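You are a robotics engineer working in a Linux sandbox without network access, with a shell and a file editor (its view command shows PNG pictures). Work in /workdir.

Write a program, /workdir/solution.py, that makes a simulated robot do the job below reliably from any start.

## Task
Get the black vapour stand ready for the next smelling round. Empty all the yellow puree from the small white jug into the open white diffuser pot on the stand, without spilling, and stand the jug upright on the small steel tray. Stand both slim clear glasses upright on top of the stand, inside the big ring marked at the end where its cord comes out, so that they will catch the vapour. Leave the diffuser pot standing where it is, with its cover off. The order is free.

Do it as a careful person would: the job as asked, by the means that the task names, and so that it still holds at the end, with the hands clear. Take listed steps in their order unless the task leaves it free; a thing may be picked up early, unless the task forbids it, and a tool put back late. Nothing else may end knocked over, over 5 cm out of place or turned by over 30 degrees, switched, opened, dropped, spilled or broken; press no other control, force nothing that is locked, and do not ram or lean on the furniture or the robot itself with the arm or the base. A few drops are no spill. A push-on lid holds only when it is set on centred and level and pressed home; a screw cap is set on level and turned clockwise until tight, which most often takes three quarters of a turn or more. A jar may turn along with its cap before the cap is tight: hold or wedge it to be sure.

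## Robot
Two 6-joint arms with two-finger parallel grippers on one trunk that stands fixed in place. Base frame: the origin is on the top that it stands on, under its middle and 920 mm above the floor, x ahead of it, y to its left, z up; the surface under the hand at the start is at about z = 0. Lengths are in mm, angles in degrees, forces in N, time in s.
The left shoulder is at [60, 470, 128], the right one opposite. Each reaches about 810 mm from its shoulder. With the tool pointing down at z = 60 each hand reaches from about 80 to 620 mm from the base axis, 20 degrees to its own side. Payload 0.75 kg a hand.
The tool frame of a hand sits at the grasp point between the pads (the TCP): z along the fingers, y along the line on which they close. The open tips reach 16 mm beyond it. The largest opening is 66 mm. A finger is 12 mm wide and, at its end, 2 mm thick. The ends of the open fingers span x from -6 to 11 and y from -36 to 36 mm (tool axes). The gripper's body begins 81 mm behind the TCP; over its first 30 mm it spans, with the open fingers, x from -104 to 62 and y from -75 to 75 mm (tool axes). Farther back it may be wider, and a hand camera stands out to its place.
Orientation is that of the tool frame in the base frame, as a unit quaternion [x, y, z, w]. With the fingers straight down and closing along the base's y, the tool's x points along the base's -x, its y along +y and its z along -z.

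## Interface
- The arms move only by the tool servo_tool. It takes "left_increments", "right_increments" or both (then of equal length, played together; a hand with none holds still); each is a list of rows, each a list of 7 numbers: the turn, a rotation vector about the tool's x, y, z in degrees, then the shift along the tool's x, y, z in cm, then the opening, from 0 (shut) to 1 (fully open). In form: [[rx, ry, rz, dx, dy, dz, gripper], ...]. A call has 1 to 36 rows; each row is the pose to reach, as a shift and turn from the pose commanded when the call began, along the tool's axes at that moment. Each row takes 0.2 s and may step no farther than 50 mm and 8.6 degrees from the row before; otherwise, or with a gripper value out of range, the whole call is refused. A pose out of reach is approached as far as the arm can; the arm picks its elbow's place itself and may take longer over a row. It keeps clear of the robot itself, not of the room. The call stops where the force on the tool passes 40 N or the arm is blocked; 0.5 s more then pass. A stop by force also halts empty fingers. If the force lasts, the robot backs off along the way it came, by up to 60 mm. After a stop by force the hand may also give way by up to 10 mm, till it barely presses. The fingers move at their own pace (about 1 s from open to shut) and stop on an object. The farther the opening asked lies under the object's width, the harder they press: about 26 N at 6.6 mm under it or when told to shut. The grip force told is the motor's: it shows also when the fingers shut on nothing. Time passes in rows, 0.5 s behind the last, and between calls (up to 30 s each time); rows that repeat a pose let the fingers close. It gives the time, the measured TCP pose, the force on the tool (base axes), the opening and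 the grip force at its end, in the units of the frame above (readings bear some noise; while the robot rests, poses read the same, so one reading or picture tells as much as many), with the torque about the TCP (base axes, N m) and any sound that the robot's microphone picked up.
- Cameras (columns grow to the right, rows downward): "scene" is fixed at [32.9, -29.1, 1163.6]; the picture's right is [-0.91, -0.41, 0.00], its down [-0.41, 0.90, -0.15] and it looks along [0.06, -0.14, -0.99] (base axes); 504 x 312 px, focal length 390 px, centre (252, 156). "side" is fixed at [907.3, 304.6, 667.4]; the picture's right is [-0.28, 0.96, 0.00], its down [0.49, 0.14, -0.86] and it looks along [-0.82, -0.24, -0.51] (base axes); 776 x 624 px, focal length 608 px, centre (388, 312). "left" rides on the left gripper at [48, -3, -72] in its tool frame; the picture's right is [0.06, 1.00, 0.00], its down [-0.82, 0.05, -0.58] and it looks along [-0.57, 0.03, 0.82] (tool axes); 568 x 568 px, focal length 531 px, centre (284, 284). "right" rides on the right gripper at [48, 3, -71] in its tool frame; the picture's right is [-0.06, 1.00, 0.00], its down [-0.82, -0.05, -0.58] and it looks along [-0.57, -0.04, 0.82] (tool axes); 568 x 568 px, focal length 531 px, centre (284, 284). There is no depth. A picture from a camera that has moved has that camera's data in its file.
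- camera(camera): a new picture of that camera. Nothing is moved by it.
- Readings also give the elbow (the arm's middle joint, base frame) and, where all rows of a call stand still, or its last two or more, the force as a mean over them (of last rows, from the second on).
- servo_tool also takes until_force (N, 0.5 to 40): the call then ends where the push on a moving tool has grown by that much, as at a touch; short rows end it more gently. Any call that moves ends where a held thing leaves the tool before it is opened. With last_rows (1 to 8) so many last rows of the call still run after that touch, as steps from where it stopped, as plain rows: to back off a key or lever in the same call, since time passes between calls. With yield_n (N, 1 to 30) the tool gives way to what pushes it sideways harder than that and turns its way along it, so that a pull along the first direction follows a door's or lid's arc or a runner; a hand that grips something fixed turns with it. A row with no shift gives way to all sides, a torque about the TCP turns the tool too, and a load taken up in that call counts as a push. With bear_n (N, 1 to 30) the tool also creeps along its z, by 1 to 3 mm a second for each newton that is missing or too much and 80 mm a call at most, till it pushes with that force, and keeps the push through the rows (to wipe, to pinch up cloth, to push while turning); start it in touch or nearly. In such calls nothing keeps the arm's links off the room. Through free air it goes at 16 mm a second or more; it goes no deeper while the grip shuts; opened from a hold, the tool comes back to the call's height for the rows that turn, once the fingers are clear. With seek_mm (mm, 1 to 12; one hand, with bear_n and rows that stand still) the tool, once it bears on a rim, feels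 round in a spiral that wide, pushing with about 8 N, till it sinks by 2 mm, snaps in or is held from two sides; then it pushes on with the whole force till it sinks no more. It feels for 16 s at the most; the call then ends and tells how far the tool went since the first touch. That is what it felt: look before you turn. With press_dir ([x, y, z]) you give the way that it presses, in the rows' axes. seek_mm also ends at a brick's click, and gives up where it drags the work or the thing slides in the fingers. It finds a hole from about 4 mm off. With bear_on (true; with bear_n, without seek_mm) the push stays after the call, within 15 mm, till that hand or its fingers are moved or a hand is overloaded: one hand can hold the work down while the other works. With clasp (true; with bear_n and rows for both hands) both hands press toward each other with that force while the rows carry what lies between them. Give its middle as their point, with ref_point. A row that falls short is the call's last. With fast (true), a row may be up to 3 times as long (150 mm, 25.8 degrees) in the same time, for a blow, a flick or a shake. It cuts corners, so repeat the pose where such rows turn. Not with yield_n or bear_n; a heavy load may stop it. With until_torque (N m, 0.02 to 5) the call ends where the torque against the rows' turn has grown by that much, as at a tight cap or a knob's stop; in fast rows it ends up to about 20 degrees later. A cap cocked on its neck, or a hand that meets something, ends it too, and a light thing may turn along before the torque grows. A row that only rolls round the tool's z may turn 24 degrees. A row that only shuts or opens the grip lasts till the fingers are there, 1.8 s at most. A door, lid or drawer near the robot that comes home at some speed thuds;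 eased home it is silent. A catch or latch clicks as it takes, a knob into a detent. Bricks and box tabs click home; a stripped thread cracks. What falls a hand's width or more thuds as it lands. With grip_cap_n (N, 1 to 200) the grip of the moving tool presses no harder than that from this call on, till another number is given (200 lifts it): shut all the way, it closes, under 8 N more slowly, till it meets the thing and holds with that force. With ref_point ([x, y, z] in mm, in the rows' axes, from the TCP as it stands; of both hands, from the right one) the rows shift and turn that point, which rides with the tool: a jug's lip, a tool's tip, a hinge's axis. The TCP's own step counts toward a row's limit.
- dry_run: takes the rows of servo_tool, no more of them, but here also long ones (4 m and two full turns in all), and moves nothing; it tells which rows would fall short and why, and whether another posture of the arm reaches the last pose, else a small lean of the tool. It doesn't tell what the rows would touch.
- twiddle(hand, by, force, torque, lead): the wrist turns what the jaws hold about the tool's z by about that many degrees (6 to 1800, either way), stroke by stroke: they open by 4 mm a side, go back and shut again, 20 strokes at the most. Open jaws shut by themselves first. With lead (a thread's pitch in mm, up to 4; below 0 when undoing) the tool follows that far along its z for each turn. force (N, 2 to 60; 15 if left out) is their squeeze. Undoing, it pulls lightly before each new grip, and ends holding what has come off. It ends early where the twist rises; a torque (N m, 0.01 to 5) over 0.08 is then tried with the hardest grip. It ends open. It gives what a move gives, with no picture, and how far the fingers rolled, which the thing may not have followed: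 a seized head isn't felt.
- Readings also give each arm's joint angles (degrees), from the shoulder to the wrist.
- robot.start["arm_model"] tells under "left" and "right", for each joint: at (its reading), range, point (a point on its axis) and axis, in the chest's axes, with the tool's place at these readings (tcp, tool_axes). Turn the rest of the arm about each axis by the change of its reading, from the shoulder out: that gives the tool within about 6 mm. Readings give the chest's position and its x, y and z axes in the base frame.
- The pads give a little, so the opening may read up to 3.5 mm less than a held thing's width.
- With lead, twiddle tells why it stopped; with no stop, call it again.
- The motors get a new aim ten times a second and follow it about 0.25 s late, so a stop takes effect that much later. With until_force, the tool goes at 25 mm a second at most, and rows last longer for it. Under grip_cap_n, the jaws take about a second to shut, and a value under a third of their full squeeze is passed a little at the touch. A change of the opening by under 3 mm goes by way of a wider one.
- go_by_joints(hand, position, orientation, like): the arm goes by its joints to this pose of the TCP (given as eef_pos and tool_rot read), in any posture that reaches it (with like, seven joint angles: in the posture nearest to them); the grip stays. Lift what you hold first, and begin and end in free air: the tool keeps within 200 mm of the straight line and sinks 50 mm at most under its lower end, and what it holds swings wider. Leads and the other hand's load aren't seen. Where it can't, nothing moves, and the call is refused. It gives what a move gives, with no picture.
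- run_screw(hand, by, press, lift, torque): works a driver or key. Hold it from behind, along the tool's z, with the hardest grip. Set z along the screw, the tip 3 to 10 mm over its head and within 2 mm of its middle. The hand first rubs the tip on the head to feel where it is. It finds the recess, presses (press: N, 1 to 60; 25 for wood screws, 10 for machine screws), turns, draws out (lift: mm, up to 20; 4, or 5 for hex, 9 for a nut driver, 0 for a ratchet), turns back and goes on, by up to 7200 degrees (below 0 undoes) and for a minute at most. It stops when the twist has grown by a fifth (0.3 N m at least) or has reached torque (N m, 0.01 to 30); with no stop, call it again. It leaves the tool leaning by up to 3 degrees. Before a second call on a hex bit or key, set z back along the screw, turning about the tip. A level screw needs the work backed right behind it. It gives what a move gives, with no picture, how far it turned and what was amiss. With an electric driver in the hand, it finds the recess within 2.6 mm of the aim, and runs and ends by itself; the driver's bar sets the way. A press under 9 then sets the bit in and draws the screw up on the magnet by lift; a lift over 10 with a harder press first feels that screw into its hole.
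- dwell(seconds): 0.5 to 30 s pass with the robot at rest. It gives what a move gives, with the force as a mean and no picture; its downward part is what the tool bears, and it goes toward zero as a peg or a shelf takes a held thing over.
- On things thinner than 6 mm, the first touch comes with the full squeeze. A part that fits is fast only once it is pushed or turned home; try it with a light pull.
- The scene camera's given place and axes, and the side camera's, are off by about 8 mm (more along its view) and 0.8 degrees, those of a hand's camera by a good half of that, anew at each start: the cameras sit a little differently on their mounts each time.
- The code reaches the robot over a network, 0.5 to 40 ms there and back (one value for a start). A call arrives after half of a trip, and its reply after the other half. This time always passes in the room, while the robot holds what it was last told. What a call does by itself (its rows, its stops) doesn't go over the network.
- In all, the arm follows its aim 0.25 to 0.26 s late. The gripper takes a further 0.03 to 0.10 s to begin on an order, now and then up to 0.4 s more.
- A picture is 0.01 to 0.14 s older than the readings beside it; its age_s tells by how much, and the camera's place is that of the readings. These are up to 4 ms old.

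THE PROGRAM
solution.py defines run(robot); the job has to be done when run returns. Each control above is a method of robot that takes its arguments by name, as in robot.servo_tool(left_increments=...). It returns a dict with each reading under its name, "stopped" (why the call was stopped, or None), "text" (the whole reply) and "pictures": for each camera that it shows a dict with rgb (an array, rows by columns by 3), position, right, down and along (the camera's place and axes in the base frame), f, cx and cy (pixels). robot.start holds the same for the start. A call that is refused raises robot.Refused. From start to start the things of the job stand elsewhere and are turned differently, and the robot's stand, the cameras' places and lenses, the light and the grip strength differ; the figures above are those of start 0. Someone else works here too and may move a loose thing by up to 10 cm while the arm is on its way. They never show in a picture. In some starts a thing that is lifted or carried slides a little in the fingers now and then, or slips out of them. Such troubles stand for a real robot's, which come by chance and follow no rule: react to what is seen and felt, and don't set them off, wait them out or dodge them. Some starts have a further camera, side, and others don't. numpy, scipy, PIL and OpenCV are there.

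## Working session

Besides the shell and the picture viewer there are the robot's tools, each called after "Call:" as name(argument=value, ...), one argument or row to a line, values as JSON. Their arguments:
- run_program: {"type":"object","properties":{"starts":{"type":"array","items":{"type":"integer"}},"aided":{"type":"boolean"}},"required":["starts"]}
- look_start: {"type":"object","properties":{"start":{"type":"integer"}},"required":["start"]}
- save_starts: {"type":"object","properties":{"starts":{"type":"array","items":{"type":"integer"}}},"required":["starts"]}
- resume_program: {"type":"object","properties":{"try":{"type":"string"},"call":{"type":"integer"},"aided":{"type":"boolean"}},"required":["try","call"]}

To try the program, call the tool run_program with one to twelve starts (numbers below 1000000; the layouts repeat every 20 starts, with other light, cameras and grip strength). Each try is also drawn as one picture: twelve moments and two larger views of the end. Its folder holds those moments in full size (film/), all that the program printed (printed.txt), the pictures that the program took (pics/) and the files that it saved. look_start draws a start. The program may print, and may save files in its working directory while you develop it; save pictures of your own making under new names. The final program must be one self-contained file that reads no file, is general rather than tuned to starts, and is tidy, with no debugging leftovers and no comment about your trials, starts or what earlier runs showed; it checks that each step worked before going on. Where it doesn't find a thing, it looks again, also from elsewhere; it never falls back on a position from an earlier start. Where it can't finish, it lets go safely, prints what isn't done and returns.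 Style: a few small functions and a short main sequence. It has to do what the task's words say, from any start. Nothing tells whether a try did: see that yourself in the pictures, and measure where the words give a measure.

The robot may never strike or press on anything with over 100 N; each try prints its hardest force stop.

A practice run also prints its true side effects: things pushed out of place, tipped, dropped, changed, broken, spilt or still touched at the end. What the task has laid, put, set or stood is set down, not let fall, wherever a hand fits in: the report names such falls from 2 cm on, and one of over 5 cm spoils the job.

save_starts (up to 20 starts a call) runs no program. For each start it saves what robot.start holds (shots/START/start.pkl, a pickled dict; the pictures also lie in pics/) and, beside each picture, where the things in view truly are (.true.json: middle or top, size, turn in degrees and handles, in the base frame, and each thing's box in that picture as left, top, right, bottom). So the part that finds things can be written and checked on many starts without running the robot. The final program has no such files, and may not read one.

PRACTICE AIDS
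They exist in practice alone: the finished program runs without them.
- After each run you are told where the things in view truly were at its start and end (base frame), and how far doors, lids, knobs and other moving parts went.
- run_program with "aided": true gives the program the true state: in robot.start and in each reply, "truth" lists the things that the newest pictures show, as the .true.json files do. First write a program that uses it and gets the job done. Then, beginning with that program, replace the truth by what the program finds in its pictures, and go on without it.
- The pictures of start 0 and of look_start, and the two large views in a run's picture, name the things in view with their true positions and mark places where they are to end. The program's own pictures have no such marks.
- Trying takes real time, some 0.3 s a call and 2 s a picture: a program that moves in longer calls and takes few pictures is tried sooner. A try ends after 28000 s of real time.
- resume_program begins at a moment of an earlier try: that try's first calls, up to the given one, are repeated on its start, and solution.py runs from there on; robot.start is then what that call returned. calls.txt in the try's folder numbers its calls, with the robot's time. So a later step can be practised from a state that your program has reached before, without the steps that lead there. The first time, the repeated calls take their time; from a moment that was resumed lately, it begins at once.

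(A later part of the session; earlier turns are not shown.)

```bash
cd /workdir && ls && cat build.sh && wc -l p*.py dbg.py && cat p1_geometry.py p2_room.py
```

```text
C.pkl
V.pkl
__pycache__
build.sh
cal5.py
cal6.py
calib.py
dbg.py
dev.py
fake.py
ff.pkl
fing2.py
lay.py
mont.py
mot.py
obs.pkl
old
p1_geometry.py
p2_room.py
p3_vision.py
p4_arm.py
p5_job.py
pics
plan.py
runs
shots
sol.py
solution.py
start0
t1.py
t2.py
t3.py
t4.py
t5.py
t6.py
t7.py
t8.py
t9.py
v
vis.py
#!/bin/bash
cd /workdir
cat p1_geometry.py p2_room.py p3_vision.py p4_arm.py p5_job.py > sol.py
if [ "$1" = final ]; then cp sol.py solution.py; else cat sol.py dbg.py > solution.py; fi
python3 -m py_compile solution.py && wc -l sol.py
  109 p1_geometry.py
  109 p2_room.py
  234 p3_vision.py
  143 p4_arm.py
  410 p5_job.py
  107 plan.py
   74 dbg.py
 1186 total
"""Empty the jug into the diffuser pot, stand it on the tray, and stand both glasses in the ring at the cord's end.

Poses are 4 x 4 matrices in the base frame, in mm and degrees; a thing's frame has its origin under its middle.
"""
import cv2
import numpy as np
from numpy.linalg import inv, norm
from scipy.sparse.csgraph import dijkstra
from scipy.spatial.transform import Rotation


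class Trouble(Exception):
    """A step did not go as it should."""


# ---------------------------------------------------------------- poses and kinematics

SHOULDER = {'right': np.array([60., -470, 128]), 'left': np.array([60., 470, 128])}
MIRROR = {'right': 1, 'left': -1}
UPPER_ARM, FOREARM, HAND = np.array([60., 0, 300]), 300., 199.8
LOWEST, HIGHEST = np.array([-175., -104, 19, -175, -105, -175]), np.array([175., 70, 178, 175, 126, 175])
PARKED = np.array([0., -19, 91, 0, 109, 0])


def shift(x=0., y=0., z=0.):
    x, y, z = np.broadcast_arrays(x, y, z)
    pose = np.tile(np.eye(4), x.shape + (1, 1))
    pose[..., :3, 3] = np.stack([x, y, z], -1)
    return pose


def turn(axis, degrees):
    angle, (i, j) = np.radians(degrees), {'x': (1, 2), 'y': (2, 0), 'z': (0, 1)}[axis]
    pose = np.tile(np.eye(4), np.shape(angle) + (1, 1))
    pose[..., i, i] = pose[..., j, j] = np.cos(angle)
    pose[..., j, i], pose[..., i, j] = np.sin(angle), -np.sin(angle)
    return pose


def nudge(x):
    """The pose for a shift and a rotation vector."""
    pose = shift(*np.moveaxis(x[..., :3], -1, 0))
    pose[..., :3, :3] = Rotation.from_rotvec(x[..., 3:].reshape(-1, 3), True).as_matrix().reshape(x.shape[:-1] + (3, 3))
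    return pose


def difference(a, b):
    """The nudge that leads from pose a to pose b, in the axes of a."""
    step = inv(a) @ b
    return np.concatenate([step[..., :3, 3], Rotation.from_matrix(step[..., :3, :3]).as_rotvec(True)], -1)


def line(a, b, mm=12.):
    step = difference(a, b)
    count = int(max(norm(step[:3]) / mm, norm(step[3:]) / 5)) + 1
    return a @ nudge(np.outer(np.arange(1, count + 1) / count, step))


def aim(azimuth, pitch):
    """The tool pointing toward azimuth and down by pitch, its fingers closing level."""
    return turn('z', azimuth) @ turn('y', 90. + pitch)


def apply(pose, points):
    return points @ np.swapaxes(pose[..., :3, :3], -1, -2) + pose[..., None, :3, 3]


def apart(a, b):
    return norm(a[..., :3, 3] - b[..., :3, 3], axis=-1)


def grid(*axes):
    return np.stack(np.meshgrid(*axes, indexing='ij'), -1).reshape(-1, len(axes)).astype(float)


def around(pose, reach, step):
    """Points in a level disc about the pose."""
    steps = np.arange(-(reach // step), reach // step + 1) * step
    points = grid(steps, steps, [0])
    return points[norm(points, axis=1) <= reach] + pose[:3, 3]


def links(hand, q):
    """The poses of the forearm and the tool."""
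    q = np.moveaxis(q, -1, 0)
    waist, twist, roll = (turn('z', MIRROR[hand] * q[k]) for k in (0, 3, 5))
    forearm = shift(*SHOULDER[hand]) @ waist @ turn('y', q[1]) @ shift(*UPPER_ARM) @ turn('y', q[2])
    return forearm, forearm @ shift(z=FOREARM) @ twist @ turn('y', q[4]) @ roll @ shift(z=HAND)


def forward(hand, q):
    return links(hand, q)[1]


def inverse(hand, tool, bend):
    """Joint angles for the tool pose, with the wrist bent to the side `bend`; nan where out of reach."""
    wrist = tool[..., :3, 3] - HAND * tool[..., :3, 2] - SHOULDER[hand]
    upper, far, kink = norm(UPPER_ARM), norm(wrist, axis=-1), np.arctan2(UPPER_ARM[0], UPPER_ARM[2])
    with np.errstate(invalid='ignore'):
        elbow = np.arccos((far ** 2 - upper ** 2 - FOREARM ** 2) / (2 * upper * FOREARM)) + kink
        lean = np.arccos((far ** 2 + upper ** 2 - FOREARM ** 2) / (2 * upper * far))
    shoulder, waist = np.arccos(wrist[..., 2] / far) - lean - kink, np.arctan2(wrist[..., 1], wrist[..., 0])
    rest = turn('y', -np.degrees(shoulder + elbow)) @ turn('z', -np.degrees(waist)) @ tool
    twist = np.arctan2(bend * rest[..., 1, 2], bend * rest[..., 0, 2])
    roll = np.arctan2(bend * rest[..., 2, 1], -bend * rest[..., 2, 0])
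    wrist_bend, mirror = bend * np.arccos(rest[..., 2, 2].clip(-1, 1)), MIRROR[hand]
    return np.degrees(np.stack([mirror * waist, shoulder, elbow, mirror * twist, wrist_bend, mirror * roll], -1))


# ---------------------------------------------------------------- free space

PLATE, TRAY_FLOOR, POT_RIM, RING = 75., 4., 153., shift(107., 0., 75.)
CLUTTER = 115.  # nothing that stands on the table is taller

# Upright rounded boxes in a thing's frame: x, y, half length, half width, rounding, height.
SOLIDS = {
    'robot': [(0, 0, 0, 0, 52, 48), (0, 0, 0, 0, 36, 110)] + [solid for y in (-470, 470) for solid in (
        (60, y, 0, 0, 68, 150), (60, y, 0, 0, 108, 22), (-70, y, 55, 40, 0, 65))],
    'stand': [(0, 0, 216, 110, 0, PLATE), (0, -112, 110, 0, 12, 45)] + [
        (x, y, 0, 0, 8, 88) for x in (-204, 12, 204) for y in (-99, 99)] + [
        (0, 1235, 2000, 1000, 0, CLUTTER), (-1450, 0, 1000, 2000, 0, CLUTTER), (1610, 0, 1000, 2000, 0, CLUTTER),
        (-200, 200, 30, 20, 50, CLUTTER)],
    'pot': [(0, 0, 0, 0, 37, 78), (0, 0, 0, 0, 42, 9)],
    'tray': [(0, 0, 58, 53, 12, 14)],
    'jug': [(0, 0, 0, 0, 39, 100), (-55, 0, 15, 0, 7, 94)],
    'glass': [(0, 0, 0, 0, 20, 98)],
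}
POLE = [((0, 0, 90), (-150, 0, 570), 19), ((-110, -40, 670), (-110, 40, 670), 75)]
# Balls that fill a carried thing: x, y, z, radius.
BALLS = {'jug': np.array([(0, 0, 37, 39), (0, 0, 72, 33), (28, 0, 88, 13), (-52, 0, 55, 28)], float),
         'glass': np.array([(0, 0, 20, 20), (0, 0, 48, 19), (0, 0, 80, 18)], float)}


def kind_of(name):
    return name.split()[-1]


def hand_balls(gap):
    balls = [(-80, 0, -108, 33), (-45, 0, -115, 20), (48, 0, -77, 16), (0, 0, -130, 36), (0, 0, -165, 38), (0, 0, -200, 38)]
    for side in (-1, 1):
        balls += [(3, side * (gap / 2 + 2), 9, 8), (2, side * (gap / 2 + 5), -10, 13)]
        for x in (-1, 1):
            balls += [(10 * x, side * (gap / 2 + 10), -33, 14), (14 * x, side * (gap / 2 + 13), -58, 17),
                      (12 * x, side * 60, -92, 25), (12 * x, side * 20, -92, 25)]
    return np.array(balls, float)


def to_rod(points, a, b, radius):
    a, ab = np.asarray(a, float)[..., None, :], np.subtract(b, a)[..., None, :]
    along = (((points - a) * ab).sum(-1) / (ab * ab).sum(-1)).clip(0, 1)
    return norm(points - a - along[..., None] * ab, axis=-1) - radius


def to_things(points, things, rods=POLE):
    """The distance of points from the given things and rods."""
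    distance = np.min([to_rod(points, *rod) for rod in rods], 0)
    for name, pose in things.items():
        x, y, z = np.moveaxis(apply(inv(pose), points), -1, 0)
        for x0, y0, length, width, rounding, height in SOLIDS[kind_of(name)]:
            dx, dy = np.abs(x - x0) - length, np.abs(y - y0) - width
            side = np.hypot(dx.clip(0), dy.clip(0)) + np.minimum(np.maximum(dx, dy), 0) - rounding
            outside = np.hypot(side.clip(0), (z - height).clip(0))
            distance = np.minimum(distance, outside + np.minimum(np.maximum(side, z - height), 0))
    return distance


def clearance(hand, q, things, rods, balls, floor=0.):
    """The least room, in mm, that the arm has in each posture; a joint's end counts as a wall."""
    slack = 3 * (np.nan_to_num(np.minimum(q - LOWEST, HIGHEST - q).min(-1), nan=-99) - 3)
    usable = slack > 0
    forearm, tool = links(hand, q[usable])
    points = np.concatenate([apply(tool, balls[:, :3]), apply(forearm, np.outer(np.arange(5) * 60, (0, 0, 1)))], 1)
    room = np.minimum(to_things(points, things, rods), points[..., 2] - floor) - np.r_[balls[:, 3], [35] * 5]
    front, elbow = np.flatnonzero(balls[:, 2] > -150), forearm[:, :3, 3]
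    own = np.minimum(to_rod(points[:, front], SHOULDER[hand], elbow, 27),
                     to_rod(points[:, front], elbow, elbow + 230 * forearm[:, :3, 2], 17)) - balls[front, 3]
    slack[usable] = np.minimum(slack[usable], np.minimum(room.min(1), own.min(1)))
    return slack


def between(a, b, degrees):
    count = int(np.abs(b - a).max() / degrees) + 1
    return a + np.outer(np.arange(1, count + 1) / count, b - a)


def route(hand, start, goal, room, margin, random):
    """Postures that lead from start to goal with room all the way, from a lazily checked road map."""
    ends, mix = np.array([start, goal]), random.random((600, 1))
    near_ends = room(ends) - 2

    def free(q):
        return room(q) > np.minimum(margin, (near_ends + np.abs(q[:, None] - ends).max(2)).min(1))

    if free(between(start, goal, 2)).all():
        return ends
    tools = forward(hand, ends)
    level = turn('z', random.normal(0, 50, 600)) @ tools[random.integers(2, size=600)]
    level[:, :3, 3] = tools[0, :3, 3] + mix * (tools[1] - tools[0])[:3, 3] + random.normal((0, 0, 80), 110, (600, 3))
    nodes = random.permutation(np.vstack([inverse(hand, level, 1), inverse(hand, level, -1),
                                          start + mix * (goal - start) + random.normal(0, 25, (600, 6))]))
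    nodes = np.vstack([ends, nodes[free(nodes)][:160]])
    cost, checked = norm((nodes[:, None] - nodes) * (2, 2, 2, 1, 1, .6), axis=2) ** 1.3, set()
    for _ in range(500):
        before, path = dijkstra(cost, indices=1, return_predecessors=True)[1], [0]
        while path[-1] > 1 or path == [0]:
            path.append(before[path[-1]])
        if path[-1] < 0:
            break
        for a, b in set(zip(path, path[1:])) - checked:
            if free(between(nodes[a], nodes[b], 2)).all():
                checked.add((a, b))
            else:
                cost[a, b] = cost[b, a] = 0
        if checked.issuperset(zip(path, path[1:])):
            return nodes[path]
    raise Trouble(f'no free way for the {hand} arm')
```

```bash
cd /workdir && cat p3_vision.py
```

```text
# ---------------------------------------------------------------- finding things in pictures

def circle(radius, z, x=0., y=0.):
    angles = np.linspace(-np.pi, np.pi, 49)
    return np.stack([x + radius * np.cos(angles), y + radius * np.sin(angles), z + 0 * angles], -1)


def sides(length, width, z, corner=0):
    """The straight sides of a rectangle with cut corners."""
    halves = [(length, corner - width, z), (length, width - corner, z)], [(length - corner, width, z), (corner - length, width, z)]
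    return [np.multiply(side, (s, s, 1)) for side in halves for s in (1, -1)]


def stroke(sort, width, weight, corners, parts=1, facing=False):
    """A curve that shows on a thing, as points followed by a second point a little way on from each.

    It is a 'bright', 'dark' or either ('line') line of that width, an 'edge', a 'step' from dark to light,
    or a patch of a tint. A facing curve turns to the camera, as the outline of a round thing does.
    """
    at = np.linspace(0, len(corners) - 1, (len(corners) - 1) * parts + 1)
    points = np.stack([np.interp(at, np.arange(len(corners)), c) for c in np.transpose(corners)], -1)
    middles, along = (points[1:] + points[:-1]) / 2, np.diff(points, axis=0)
    return sort, width, weight, facing, np.float32([middles, middles + along / norm(along, axis=1, keepdims=True)])


JUG_RIM = np.interp(np.abs(np.linspace(-180, 180, 49)), (0, 10, 20, 30, 45, 90, 180), (37, 35.2, 32, 29.6, 28.8, 29, 30.1))
HANDLE = np.array([(-39.3, 0, 88.5), (-50, 0, 89.7), (-60.7, 0, 86), (-68.4, 0, 78.3), (-71.5, 0, 68), (-69.7, 0, 58.4),
                   (-63.8, 0, 48.4), (-56.2, 0, 39), (-46.2, 0, 32.6)])
ACROSS_HANDLE = np.cross(np.gradient(HANDLE, axis=0), (0, 1, 0)) / norm(np.gradient(HANDLE, axis=0), axis=1, keepdims=True)
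RINGS = [(107, 0, 98.75), (107, 0, 86.1), (-104.15, -4.3, 98.75), (-104.15, -4.3, 86.1),
         (90.7, -30.9, 43.65), (90.7, -30.9, 16.3), (-79.3, -28.3, 43.65), (-79.3, -28.3, 16.3)]
CORD = [(235, 54, 20), (260, 73, 8), (280, 100, 3), (300, 126, 3), (320, 144, 3), (350, 155, 3)]
FINGER = [(12.2, 36.4, 5), (9.1, 34.5, 16)], [(7.7, 32.9, 17), (0, 32.9, 17)], [(-1.4, 33, 16), (-10.2, 34.7, -15)]
LOOKS = {
    'pot': [stroke('bright', 3.2, 1, circle(34.2, 77.2)), stroke('yellow', 0, .3, circle(10, 55)[::8])],
    'jug': [stroke('bright', 3, 1, circle(JUG_RIM, 100)), stroke('bright', 11, .6, HANDLE[:5], 2),
            stroke('white', 0, .2, circle(27, 70)[::4])],
    'handle': [stroke('edge', 1, 1, HANDLE + side * ACROSS_HANDLE, 3) for side in (-4.3, 4.3)],
    'glass': [stroke('line', 1.3, 1, circle(16.3, 98))] + [
        stroke('line', 1.3, .3, [(0, side * 16.5, 95), (0, side * 19.5, 20)], 10, True) for side in (-1, 1)],
    'tray': [stroke('edge', 2, .25, side, 6) for side in sides(62, 57, 4, 10)] + [
        stroke('line', 2, .25, side, 6) for side in sides(69, 64, 14, 14)] + [stroke('white', 0, .4, circle(45, 4)[::4])],
    'stand': [stroke('bright', 1, r / 200, circle(r * 1.002, PLATE, x, y)) for x, y, r in RINGS] + [
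        stroke('edge', 2, .2, side, 10) for side in sides(215.5, 109, PLATE)] + [stroke('dark', 6, .5, CORD, 2)],
    'fingers': [stroke('step', .5, 1, np.multiply(edge, (1, side, 1))[::side], 8) for side in (-1, 1) for edge in FINGER],
}
FAINT = {'pot': .15, 'jug': .12, 'handle': .1, 'glass': .06, 'tray': .15, 'stand': .08, 'fingers': .3}  # contrast that counts half
STEP = {'pot': 5, 'jug': 6, 'glass': 3, 'tray': 9, 'stand': 8}  # of the search, in mm
YAWS = {'pot': [0], 'jug': range(0, 360, 15), 'glass': [0], 'tray': range(0, 180, 10), 'stand': range(0, 360, 4)}


def contrast(sort, before, here, after):
    if sort in ('step', 'edge'):
        return (after - before).clip(0) if sort == 'step' else np.abs(after - before)
    bright, dark = (here - np.maximum(before, after)).clip(0), (np.minimum(before, after) - here).clip(0)
    return bright * (sort != 'dark') + dark * (sort != 'bright')


class View:
    """One picture, with the pose of its camera."""

    def __init__(self, picture, camera, motors=None):
        self.camera, self.motors, self.rgb = camera, motors, picture['rgb']
        self.pose = self.told = np.vstack([np.transpose([picture[k] for k in ('right', 'down', 'along', 'position')]), (0, 0, 0, 1)])
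        self.f, self.centre = picture['f'], np.float32([picture['cx'] - .5, picture['cy'] - .5])
        rgb = np.float32(self.rgb)
        self.light, self.maps = np.log(rgb.mean(2) + 12), {}
        self.tints = {'yellow': (4 * (rgb[..., :2].min(2) - rgb[..., 2]) / (rgb.mean(2) + 20) - .4).clip(0, 1),
                      'white': (2 * (self.light - np.median(self.light))).clip(0, 1)}

    def corrected(self, errors):
        """The camera's true pose, given six joint offsets and six errors of its mount."""
        pose = self.told @ nudge(errors[..., 6:])
        if self.motors is None:
            return pose
        return forward(self.camera, self.motors + errors[..., :6]) @ inv(forward(self.camera, self.motors)) @ pose

    def pixels(self, relative, points):
        points = apply(np.float32(relative), points)
        return self.f * points[..., :2] / np.maximum(points[..., 2:], 1) + self.centre

    def trace(self, relative, facing, points):
        """Where a stroke's points lie in the picture, and the angles of its normals."""
        if facing:
            eye = -np.einsum('...ji,...j->...i', relative[..., :3, :3], relative[..., :3, 3])
            relative = relative @ turn('z', np.degrees(np.arctan2(eye[..., 1], eye[..., 0])))
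        at, ahead = self.pixels(relative, points[0]), self.pixels(relative, points[1])
        return at, np.arctan2(ahead[..., 0] - at[..., 0], at[..., 1] - ahead[..., 1])

    def scale(self, relative, points):
        return self.f / max(60., np.median(apply(relative, points[0, :1])[..., 2]))

    def blurred(self, width):
        """The spacing of samples across a line that many pixels wide, and the picture blurred to suit."""
        half = 1.5 ** max(1, round(np.log(.75 * width + .7) / np.log(1.5)))
        if half not in self.maps:
            self.maps[half] = cv2.GaussianBlur(self.light, (0, 0), .35 * half)
        return half, self.maps[half]

    def evidence(self, sort, width, faint, slack):
        """For each direction of the normal, a map of how well that sort of curve shows within `slack` pixels."""
        half, here = self.blurred(width)
        key = sort, half, faint, slack
        if key not in self.maps:
            if sort in self.tints:
                maps = self.tints[sort][None].copy()
            else:
                taps = [cv2.warpAffine(here, np.float32([[1, 0, half * np.cos(a)], [0, 1, half * np.sin(a)]]), here.shape[::-1],
                                       borderMode=cv2.BORDER_REPLICATE) for a in np.arange(16) * np.pi / 8]
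                maps = np.stack([contrast(sort, taps[k], here, taps[k - 8]) for k in range(16 if sort == 'step' else 8)])
                maps -= np.maximum(np.roll(maps, 4, 0), np.roll(maps, -4, 0))
                disc = cv2.getStructuringElement(cv2.MORPH_ELLIPSE, (2 * slack + 1,) * 2)
                maps = np.stack([cv2.dilate(m / (np.abs(m) + faint), disc) for m in maps])
            maps[:, [0, -1]] = maps[:, :, [0, -1]] = 0
            self.maps[key] = np.int8(127 * maps)
        return self.maps[key]

    def score(self, kind, poses, tolerance):
        """How well the thing shows in each pose: about 0 for chance, 1 at best."""
        relative, total = inv(self.pose) @ poses, 0
        for sort, width, weight, facing, points in LOOKS[kind]:
            scale = self.scale(relative[::50], points)
            maps = self.evidence(sort, width * scale, FAINT[kind], round(tolerance * scale))
            at, normal = self.trace(relative, facing, points[:, ::3] if tolerance > 3 and points.shape[1] > 40 else points)
            u, v = ((at[..., k] + .5).clip(0, maps.shape[2 - k] - 1).astype(int) for k in (0, 1))
            total = total + weight * maps[np.rint(normal * 8 / np.pi).astype(int) % len(maps), v, u].mean(-1)
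        return total / 127 / sum(look[2] for look in LOOKS[kind])

    def match(self, kind, relative, reach):
        """For each stroke, the lines in the picture on which its points should lie, and their weights."""
        steps = np.arange(-reach, reach + .1, .25)
        for sort, width, _, facing, points in LOOKS[kind]:
            if sort not in self.tints:
                half, picture = self.blurred(width * self.scale(relative, points))
                at, angle = self.trace(relative, facing, points)
                normal = np.stack([np.cos(angle), np.sin(angle)], -1)
                taps = [cv2.remap(picture, np.float32(at[:, None] + normal[:, None] * (steps + d)[:, None]), None,
                                  cv2.INTER_LINEAR, borderValue=np.nan) for d in (-half, 0, half)]
                profile = np.nan_to_num(contrast(sort, *taps))
                peak = (profile * (1 - .5 * (steps / reach) ** 2)).argmax(1)
                top = profile[np.arange(len(at)), peak]
                crest = (profile - .6 * top[:, None]).clip(0) * (np.abs(steps - steps[peak, None]) <= half) + 1e-9
                offset = crest @ steps / crest.sum(1)
                weight = (top / (top + FAINT[kind])) ** 2 * (np.abs(offset) < reach - .3)
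                yield facing, points, normal, (at * normal).sum(1) + offset, weight


def fit(sights, relatives, spread, reaches, seen_at=None, start=0.):
    """The parameters, of about the given spread, that lay things onto their pictures.

    Sights are pairs of a view and a kind; relatives gives the things' poses in those cameras for rows of parameters.
    """
    x, probe = start / np.maximum(spread, 1e-9), .05 * np.vstack([0 * spread, np.eye(len(spread))])
    for reach in reaches:
        poses, seen_at = seen_at or [pose[0] for pose in relatives(x[None] * spread)], None
        matches = [list(view.match(kind, pose, reach)) for (view, kind), pose in zip(sights, poses)]
        sureness = np.hstack([m[4] for found in matches for m in found])
        for _ in range(4):
            errors = np.hstack([(view.trace(pose, facing, points)[0] * normal).sum(-1) - target
                                for (view, _), pose, found in zip(sights, relatives((x + probe) * spread), matches)
                                for facing, points, normal, target, _ in found])
            typical = max(reach / 4, np.median(np.abs(errors[0])[sureness >= min(.1, sureness.max())]))
            slope, weights = (errors[1:] - errors[0]) / .05, sureness / (1 + (errors[0] / typical) ** 2)
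            x -= np.linalg.solve((slope * weights) @ slope.T + np.eye(len(x)), (slope * weights) @ errors[0] + x)
    return x * spread


def scores(views, kind, poses, tolerance=0.):
    chunks = np.array_split(poses, len(poses) // 5000 + 1)
    return np.mean([np.concatenate([view.score(kind, chunk, tolerance) for chunk in chunks]) for view in views], 0)


def refine(views, kind, pose, reach, rise=0., swing=0.):
    """The score and pose of the best match within that many mm sideways and upward, and degrees about the vertical."""
    steps = [np.linspace(-r, r, 2 * min(int(np.ceil(r / 1.5)), n) + 1) for r, n in ((reach, 8), (reach, 8), (rise, 8), (swing, 4))]
    poses = pose @ nudge(grid(*steps[:3], [0], [0], steps[3]))
    pose = poses[scores(views, kind, poses, max(1., reach / 10)).argmax()]
    spread = np.array([5., 5, min(rise, 10), 0, 0, min(swing, 5)])
    pixels = max(2., 1.5 * max(v.scale(inv(v.pose) @ pose, LOOKS[kind][0][4]) for v in views))
    pose = pose @ nudge(fit([(v, kind) for v in views], lambda x: [inv(v.pose) @ pose @ nudge(x) for v in views],
                            spread, (1.5 * pixels, pixels)))
    return scores(views, kind, pose[None])[0], pose


def search(views, kind, spots, count=4, rise=0.):
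    """The best few (score, pose) of a thing that stands at one of the spots."""
    step, yaws = STEP[kind], np.array(YAWS[kind], float)
    rough = np.array([scores(views, kind, shift(*spots.T) @ turn('z', yaw), .6 * step) for yaw in yaws])
    promise, found = rough.max(0), []
    for _ in range(count):
        k = promise.argmax()
        promise[norm(spots - spots[k], axis=1) < 4 * step] = -1
        found.append(refine(views, kind, shift(*spots[k]) @ turn('z', yaws[rough[:, k].argmax()]), step, rise, np.ptp(yaws[:2])))
    return sorted(found, key=lambda match: -match[0])


def calibrate(views, pot, stand):
    """The poses of pot and stand, and each camera's errors, from pictures that show the two and the fingers."""
    cameras = sorted({view.camera for view in views})
    hand_spread, fixed_spread = [2, 2, 2, 4, 4, 4, 3, 3, 6, .3, .3, .3], [0] * 6 + [6, 6, 12, .6, .6, .6]
    spread = np.concatenate([[20, 20, 20, 20, 3]] + [hand_spread if c in SHOULDER else fixed_spread for c in cameras])
    sights, seen_at = [], []

    def unpack(x):
        things = {'pot': pot @ shift(x[..., 0], x[..., 1]), 'stand': stand @ shift(x[..., 2], x[..., 3]) @ turn('z', x[..., 4])}
        return things, dict(zip(cameras, np.split(x[..., 5:], len(cameras), -1)))

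    def relatives(x):
        things, errors = unpack(x)
        return [inv(view.told @ nudge(errors[view.camera][..., 6:])) @ forward(view.camera, view.motors) if kind == 'fingers'
                else inv(view.corrected(errors[view.camera])) @ things[kind] for view, kind in sights]

    def note(view, kind, least, score, pose):
        if score > least:
            sights.append((view, kind))
            seen_at.append(inv(view.pose) @ pose)

    for view in views:
        heights = (0,) if view.motors is None else (-30, -15, 0, 15, 30)
        spots = np.vstack([around(shift(z=z) @ pot, 100, STEP['pot']) for z in heights])
        note(view, 'pot', .3, *search([view], 'pot', spots, 3, max(heights) / 3)[0])
        if view.motors is not None:
            note(view, 'fingers', .4, *refine([view], 'fingers', forward(view.camera, view.motors), 12, 14))
    x = fit(sights, relatives, spread, (6, 4), seen_at)
    (things, errors), seen_at = unpack(x), relatives(x)
    for view in views:
        view.pose = view.corrected(errors[view.camera])
        note(view, 'stand', .1, *refine([view], 'stand', things['stand'], 20, 0, 3))
    things, errors = unpack(fit(sights, relatives, spread, (8, 6, 4, 2), seen_at, x))
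    for view in views:
        view.pose = view.corrected(errors[view.camera])
    return things, errors
```

```bash
cd /workdir && cat p4_arm.py dbg.py
```

```text
# ---------------------------------------------------------------- moving the arms

class Cell:
    """The robot, and what is known of the things about it."""

    def __init__(self, robot):
        self.robot, self.reading, self.random = robot, robot.start, np.random.default_rng(0)
        self.fixed = [camera for camera in ('scene', 'side') if camera in robot.start['pictures']]
        self.errors = {camera: np.zeros(12) for camera in (*self.fixed, *SHOULDER)}
        self.things, self.margin = {'robot': np.eye(4)}, 50
        self.arms = [Arm(self, hand) for hand in SHOULDER]

    def call(self, control, **arguments):
        try:
            self.reading = getattr(self.robot, control)(**arguments)
        except self.robot.Refused as refusal:
            raise Trouble(f'{control} was refused: {refusal}') from None
        return self.reading['stopped']

    def view(self, camera, motors=None):
        view = View(self.robot.camera(camera=camera)['pictures'][camera], camera, motors)
        view.pose = view.corrected(self.errors[camera])
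        return view

    def without(self, *names):
        return {name: pose for name, pose in self.things.items() if name not in names}


class Arm:
    """One arm. Its poses and joint angles are true ones: the joint offsets are taken off when it is commanded."""

    def __init__(self, cell, hand):
        self.cell, self.hand = cell, hand
        self.opening, self.held, self.grip = 1., None, None
        self.command, self.bias = self.told(), np.zeros(6)

    def read(self, what):
        return self.cell.reading[f'{self.hand}_{what}']

    def motors(self):
        return np.delete(self.read('joint angles'), 2)

    def offsets(self):
        return self.cell.errors[self.hand][:6]

    def joints(self):
        return self.motors() + self.offsets()

    def told(self):
        return nudge(np.r_[self.read('eef_pos'), Rotation.from_quat(self.read('tool_rot')).as_rotvec(True)])

    def pose(self):
        return forward(self.hand, self.joints()) @ inv(forward(self.hand, self.motors())) @ self.told()

    def view(self):
        return self.cell.view(self.hand, self.motors())

    def other(self):
        return next(arm for arm in self.cell.arms if arm is not self)

    def room(self, q, gap=66., load=None, grip=None, without=(), floor=0., other=PARKED):
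        """The clearance in postures q, carrying the thing `load` by `grip`, with the other arm in posture `other`."""
        balls = hand_balls(gap)
        if load:
            filling = BALLS[kind_of(load)]
            balls = np.vstack([balls, np.c_[apply(inv(grip), filling[:, :3]), filling[:, 3]]])
        forearm, tool = links(self.other().hand, other)
        wrist, palm = apply(tool, np.array([(0, 0, -HAND), (0, 0, -80)]))
        rods = POLE + [(SHOULDER[self.other().hand], forearm[:3, 3], 50), (forearm[:3, 3], wrist, 45), (wrist, palm, 110)]
        return clearance(self.hand, q, self.cell.without(load, *without), rods, balls, floor)

    def postures(self, paths, **room):
        """Joint angles along tool paths for both bends of the wrist, and the least room on each path."""
        q = np.stack([inverse(self.hand, paths, bend) for bend in (1, -1)])
        jerk = np.abs(np.diff(q, axis=-2)).max((-1, -2), initial=0)
        steady = (jerk < 45) & (np.abs(q[..., 4]).min(-1) > 14) & ((q > LOWEST) & (q < HIGHEST)).all((-1, -2))
        least = np.full(steady.shape, -99.)
        least[steady] = self.room(q[steady], **room).min(-1)
        return q, least

    def way_to(self, goal, start, load=None, grip=None):
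        def room(q):
            free = self.room(q, 66 * self.opening, load, grip, floor=CLUTTER, other=self.other().joints())
            if load:
                upright = (forward(self.hand, q) @ inv(grip))[..., 2, 2] > np.cos(np.radians(30))
                free = np.where(upright, free, -99)
            return free
        return route(self.hand, start, goal, room, self.cell.margin, self.cell.random)

    def travel(self, goal):
        """Go to a posture above everything that stands on the table, the other arm having made way."""
        if np.abs(goal - PARKED).max() > 0 and np.abs(self.other().joints() - PARKED).max() > 12:
            self.other().travel(PARKED)
        path = self.way_to(goal, self.joints(), self.held, self.grip)
        for q in np.vstack([between(a, b, 40) for a, b in zip(path, path[1:])]) - self.offsets():
            self.command, self.bias = forward(self.hand, q), np.zeros(6)
            self.watch(self.cell.call('go_by_joints', hand=self.hand, position=self.command[:3, 3].tolist(),
                                      orientation=Rotation.from_matrix(self.command[:3, :3]).as_quat().tolist(),
                                      like=np.insert(q, 2, 0).tolist()))

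    def watch(self, stopped):
        if stopped:
            self.command, self.bias = self.told(), np.zeros(6)
            raise Trouble(f'the {self.hand} arm was stopped: {stopped}')

    def rows(self, commands, **options):
        for start in range(0, len(commands), 36):
            steps = difference(self.command, commands[start:start + 36])
            rows = np.c_[steps[:, 3:], steps[:, :3] / 10, np.full(len(steps), self.opening)]
            stopped = self.cell.call('servo_tool', **{f'{self.hand}_increments': rows.tolist()}, **options)
            self.command = commands[start:start + 36][-1]
            self.watch(stopped)

    def commands(self, poses):
        """What to command so that the soft arm gets to these poses."""
        commands = forward(self.hand, inverse(self.hand, poses, np.sign(self.joints()[4])) - self.offsets())
        if np.isnan(commands).any():
            raise Trouble(f'a place is out of the {self.hand} arm\'s reach')
        commands[..., :3, 3] += self.bias[:3]
        commands[..., :3, :3] = nudge(self.bias)[:3, :3] @ commands[..., :3, :3]
        return commands

    def follow(self, poses):
        commands = self.commands(poses)
        self.rows(np.vstack([line(self.command, commands[0]), commands[1:]]))

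    def slide(self, pose, mm=15.):
        self.rows(line(self.command, self.commands(pose), mm))

    def settle(self, pose, within=1.5):
        """Lean the command against sag and friction till the tool is at the pose."""
        for _ in range(5):
            error = difference(self.pose(), pose).reshape(2, 3) @ self.pose()[:3, :3].T
            if norm(error[0]) < within and norm(error[1]) < within:
                return
            self.bias = self.bias + .7 * error.ravel().clip(-15, 15)
            self.slide(pose)

    def jaws(self, opening):
        self.opening = opening
        self.rows(np.stack([self.command] * 3))




# ================= development tracing (not part of the final program)
import time as _time, pickle as _pickle, functools as _ft, traceback as _tb, os as _os
np.set_printoptions(precision=1, suppress=True, linewidth=220)
_S = {'cell': None, 'views': [], 'depth': 0, 't0': _time.time(), 'truth': {}, 'n': 0}
def _say(*a): print('%5.0f %4.0f #%d' % (_S['cell'].reading['time'] if _S['cell'] else 0, _time.time() - _S['t0'], _S['n']), ' ' * _S['depth'], *a)
def _p(T): return '(%.1f %.1f %.1f y%.0f t%.1f)' % (*T[:3, 3], np.degrees(np.arctan2(T[1, 0], T[0, 0])), np.degrees(np.arccos(min(1, T[2, 2]))))
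def _f(a):
    if isinstance(a, np.ndarray): return _p(a) if a.shape == (4, 4) else str(a) if a.size <= 12 else 'arr%d' % len(a)
    if isinstance(a, Arm): return a.hand
    if isinstance(a, View): return '%s@%d' % (a.camera, a.number)
    if isinstance(a, (list, tuple)): return '[' + ' '.join(_f(x) for x in a[:3]) + ']'
    if isinstance(a, (float, np.floating)): return '%.2f' % a
    if isinstance(a, dict): return ' '.join('%s=%s' % (k, _f(v)) for k, v in a.items())
    return '' if isinstance(a, Cell) else str(a)
def _trace(owner, name, enter=False, after=None, quiet_inside=False):
    get = (lambda: owner[name]) if isinstance(owner, dict) else (lambda: getattr(owner, name))
    try: f = get()
    except (KeyError, AttributeError): return
    @_ft.wraps(f)
    def g(*a, **k):
        if _S.get('quiet'): return f(*a, **k)
        if enter: _say('>', name, *map(_f, a))
        _S['depth'] += enter; _S['quiet'] = quiet_inside
        try: r = f(*a, **k)
        except Trouble as e:
            if enter: _say('!', name, e)
            raise
        finally: _S['depth'] -= enter; _S['quiet'] = False
        if after: _say(name, after(r, *a))
        elif not enter: _say(name, *map(_f, a), '->', _f(r))
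        return r
    owner.__setitem__(name, g) if isinstance(owner, dict) else setattr(owner, name, g)
_G = globals()
for _n in 'take_bearings find seek glance grasp lift set_down let_go turn_jug take_jug pour empty_jug stand_glass recover check_jug check_glass'.split(): _trace(_G, _n, True)
_trace(_G, 'search', quiet_inside=True); _trace(_G, 'refine'); _trace(_G, 'calibrate', quiet_inside=True, after=lambda r, *a: _f(r[0]) + ' ' + _f(r[1]))
_trace(Arm, 'travel', after=lambda r, a, q: '%s %s at %s' % (a.hand, q, a.pose()[:3, 3]))
_trace(Arm, 'settle', after=lambda r, a, p, *x: 'err %s bias %s' % (difference(a.pose(), p), a.bias))
_trace(Arm, 'jaws', after=lambda r, a, o: 'w %s f %s' % (a.read('grip_width'), a.read('grasp_force')))
_trace(Arm, 'slide', after=lambda r, a, p, *x: 'to %s err %s F %s w %s' % (p[:3, 3], a.pose()[:3, 3] - p[:3, 3], a.read('wrist_force'), a.read('grip_width')))
_trace(_G, 'feel_jug', after=lambda r, a: 'grip %s jug %s' % (difference(np.eye(4), a.grip)[:3], _p(a.pose() @ inv(a.grip))))
def _truth(r):
    for t in r.get('truth') or []:
        if t['name'] in ('milk jug', 'aroma glass', 'mist diffuser', 'catch tray'):
            key = (t['name'], tuple(t.get('centre', t.get('top'))), t.get('yaw'), t.get('tilt'))
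            if key not in _S['truth']:
                _S['truth'][key] = 1; _say('   TRUTH', *key)
_init, _call, _view = Cell.__init__, Cell.call, Cell.view
def _i(self, robot):
    _init(self, robot); _S['cell'] = self
    camera = robot.camera
    class R:
        def __getattr__(s, n): return getattr(robot, n)
        def camera(s, **k): r = camera(**k); _S['n'] += 1; _truth(r); return r
    self.robot = R()
def _c(self, control, **k):
    r = _call(self, control, **k); _S['n'] += 1
    if r: _say('STOPPED', self.reading['text'][:600])
    for l in self.reading['text'].split('\n'):
        if any(w in l.lower() for w in ('sound', 'hear', 'thud', 'short')): _say('TEXT', l[:200])
    return r
def _v(self, camera, motors=None):
    v = _view(self, camera, motors); v.number = len(_S['views'])
    _S['views'].append(dict(camera=camera, motors=motors, told=v.told, pose=v.pose, f=v.f, centre=v.centre, jpg=cv2.imencode('.png', v.rgb[..., ::-1])[1], things=dict(self.things),
                            held=[(a.held, a.grip, a.pose()) for a in self.arms if a.held]))
    return v
Cell.__init__, Cell.call, Cell.view = _i, _c, _v
_run = run
def run(robot):
    try: _run(robot)
    except Exception: _tb.print_exc(); print(_tb.format_exc())
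    _say('END', _f(_S['cell'].things))
    _pickle.dump(dict(views=_S['views'], errors=_S['cell'].errors, things=_S['cell'].things), open('log.pkl', 'wb'))
```

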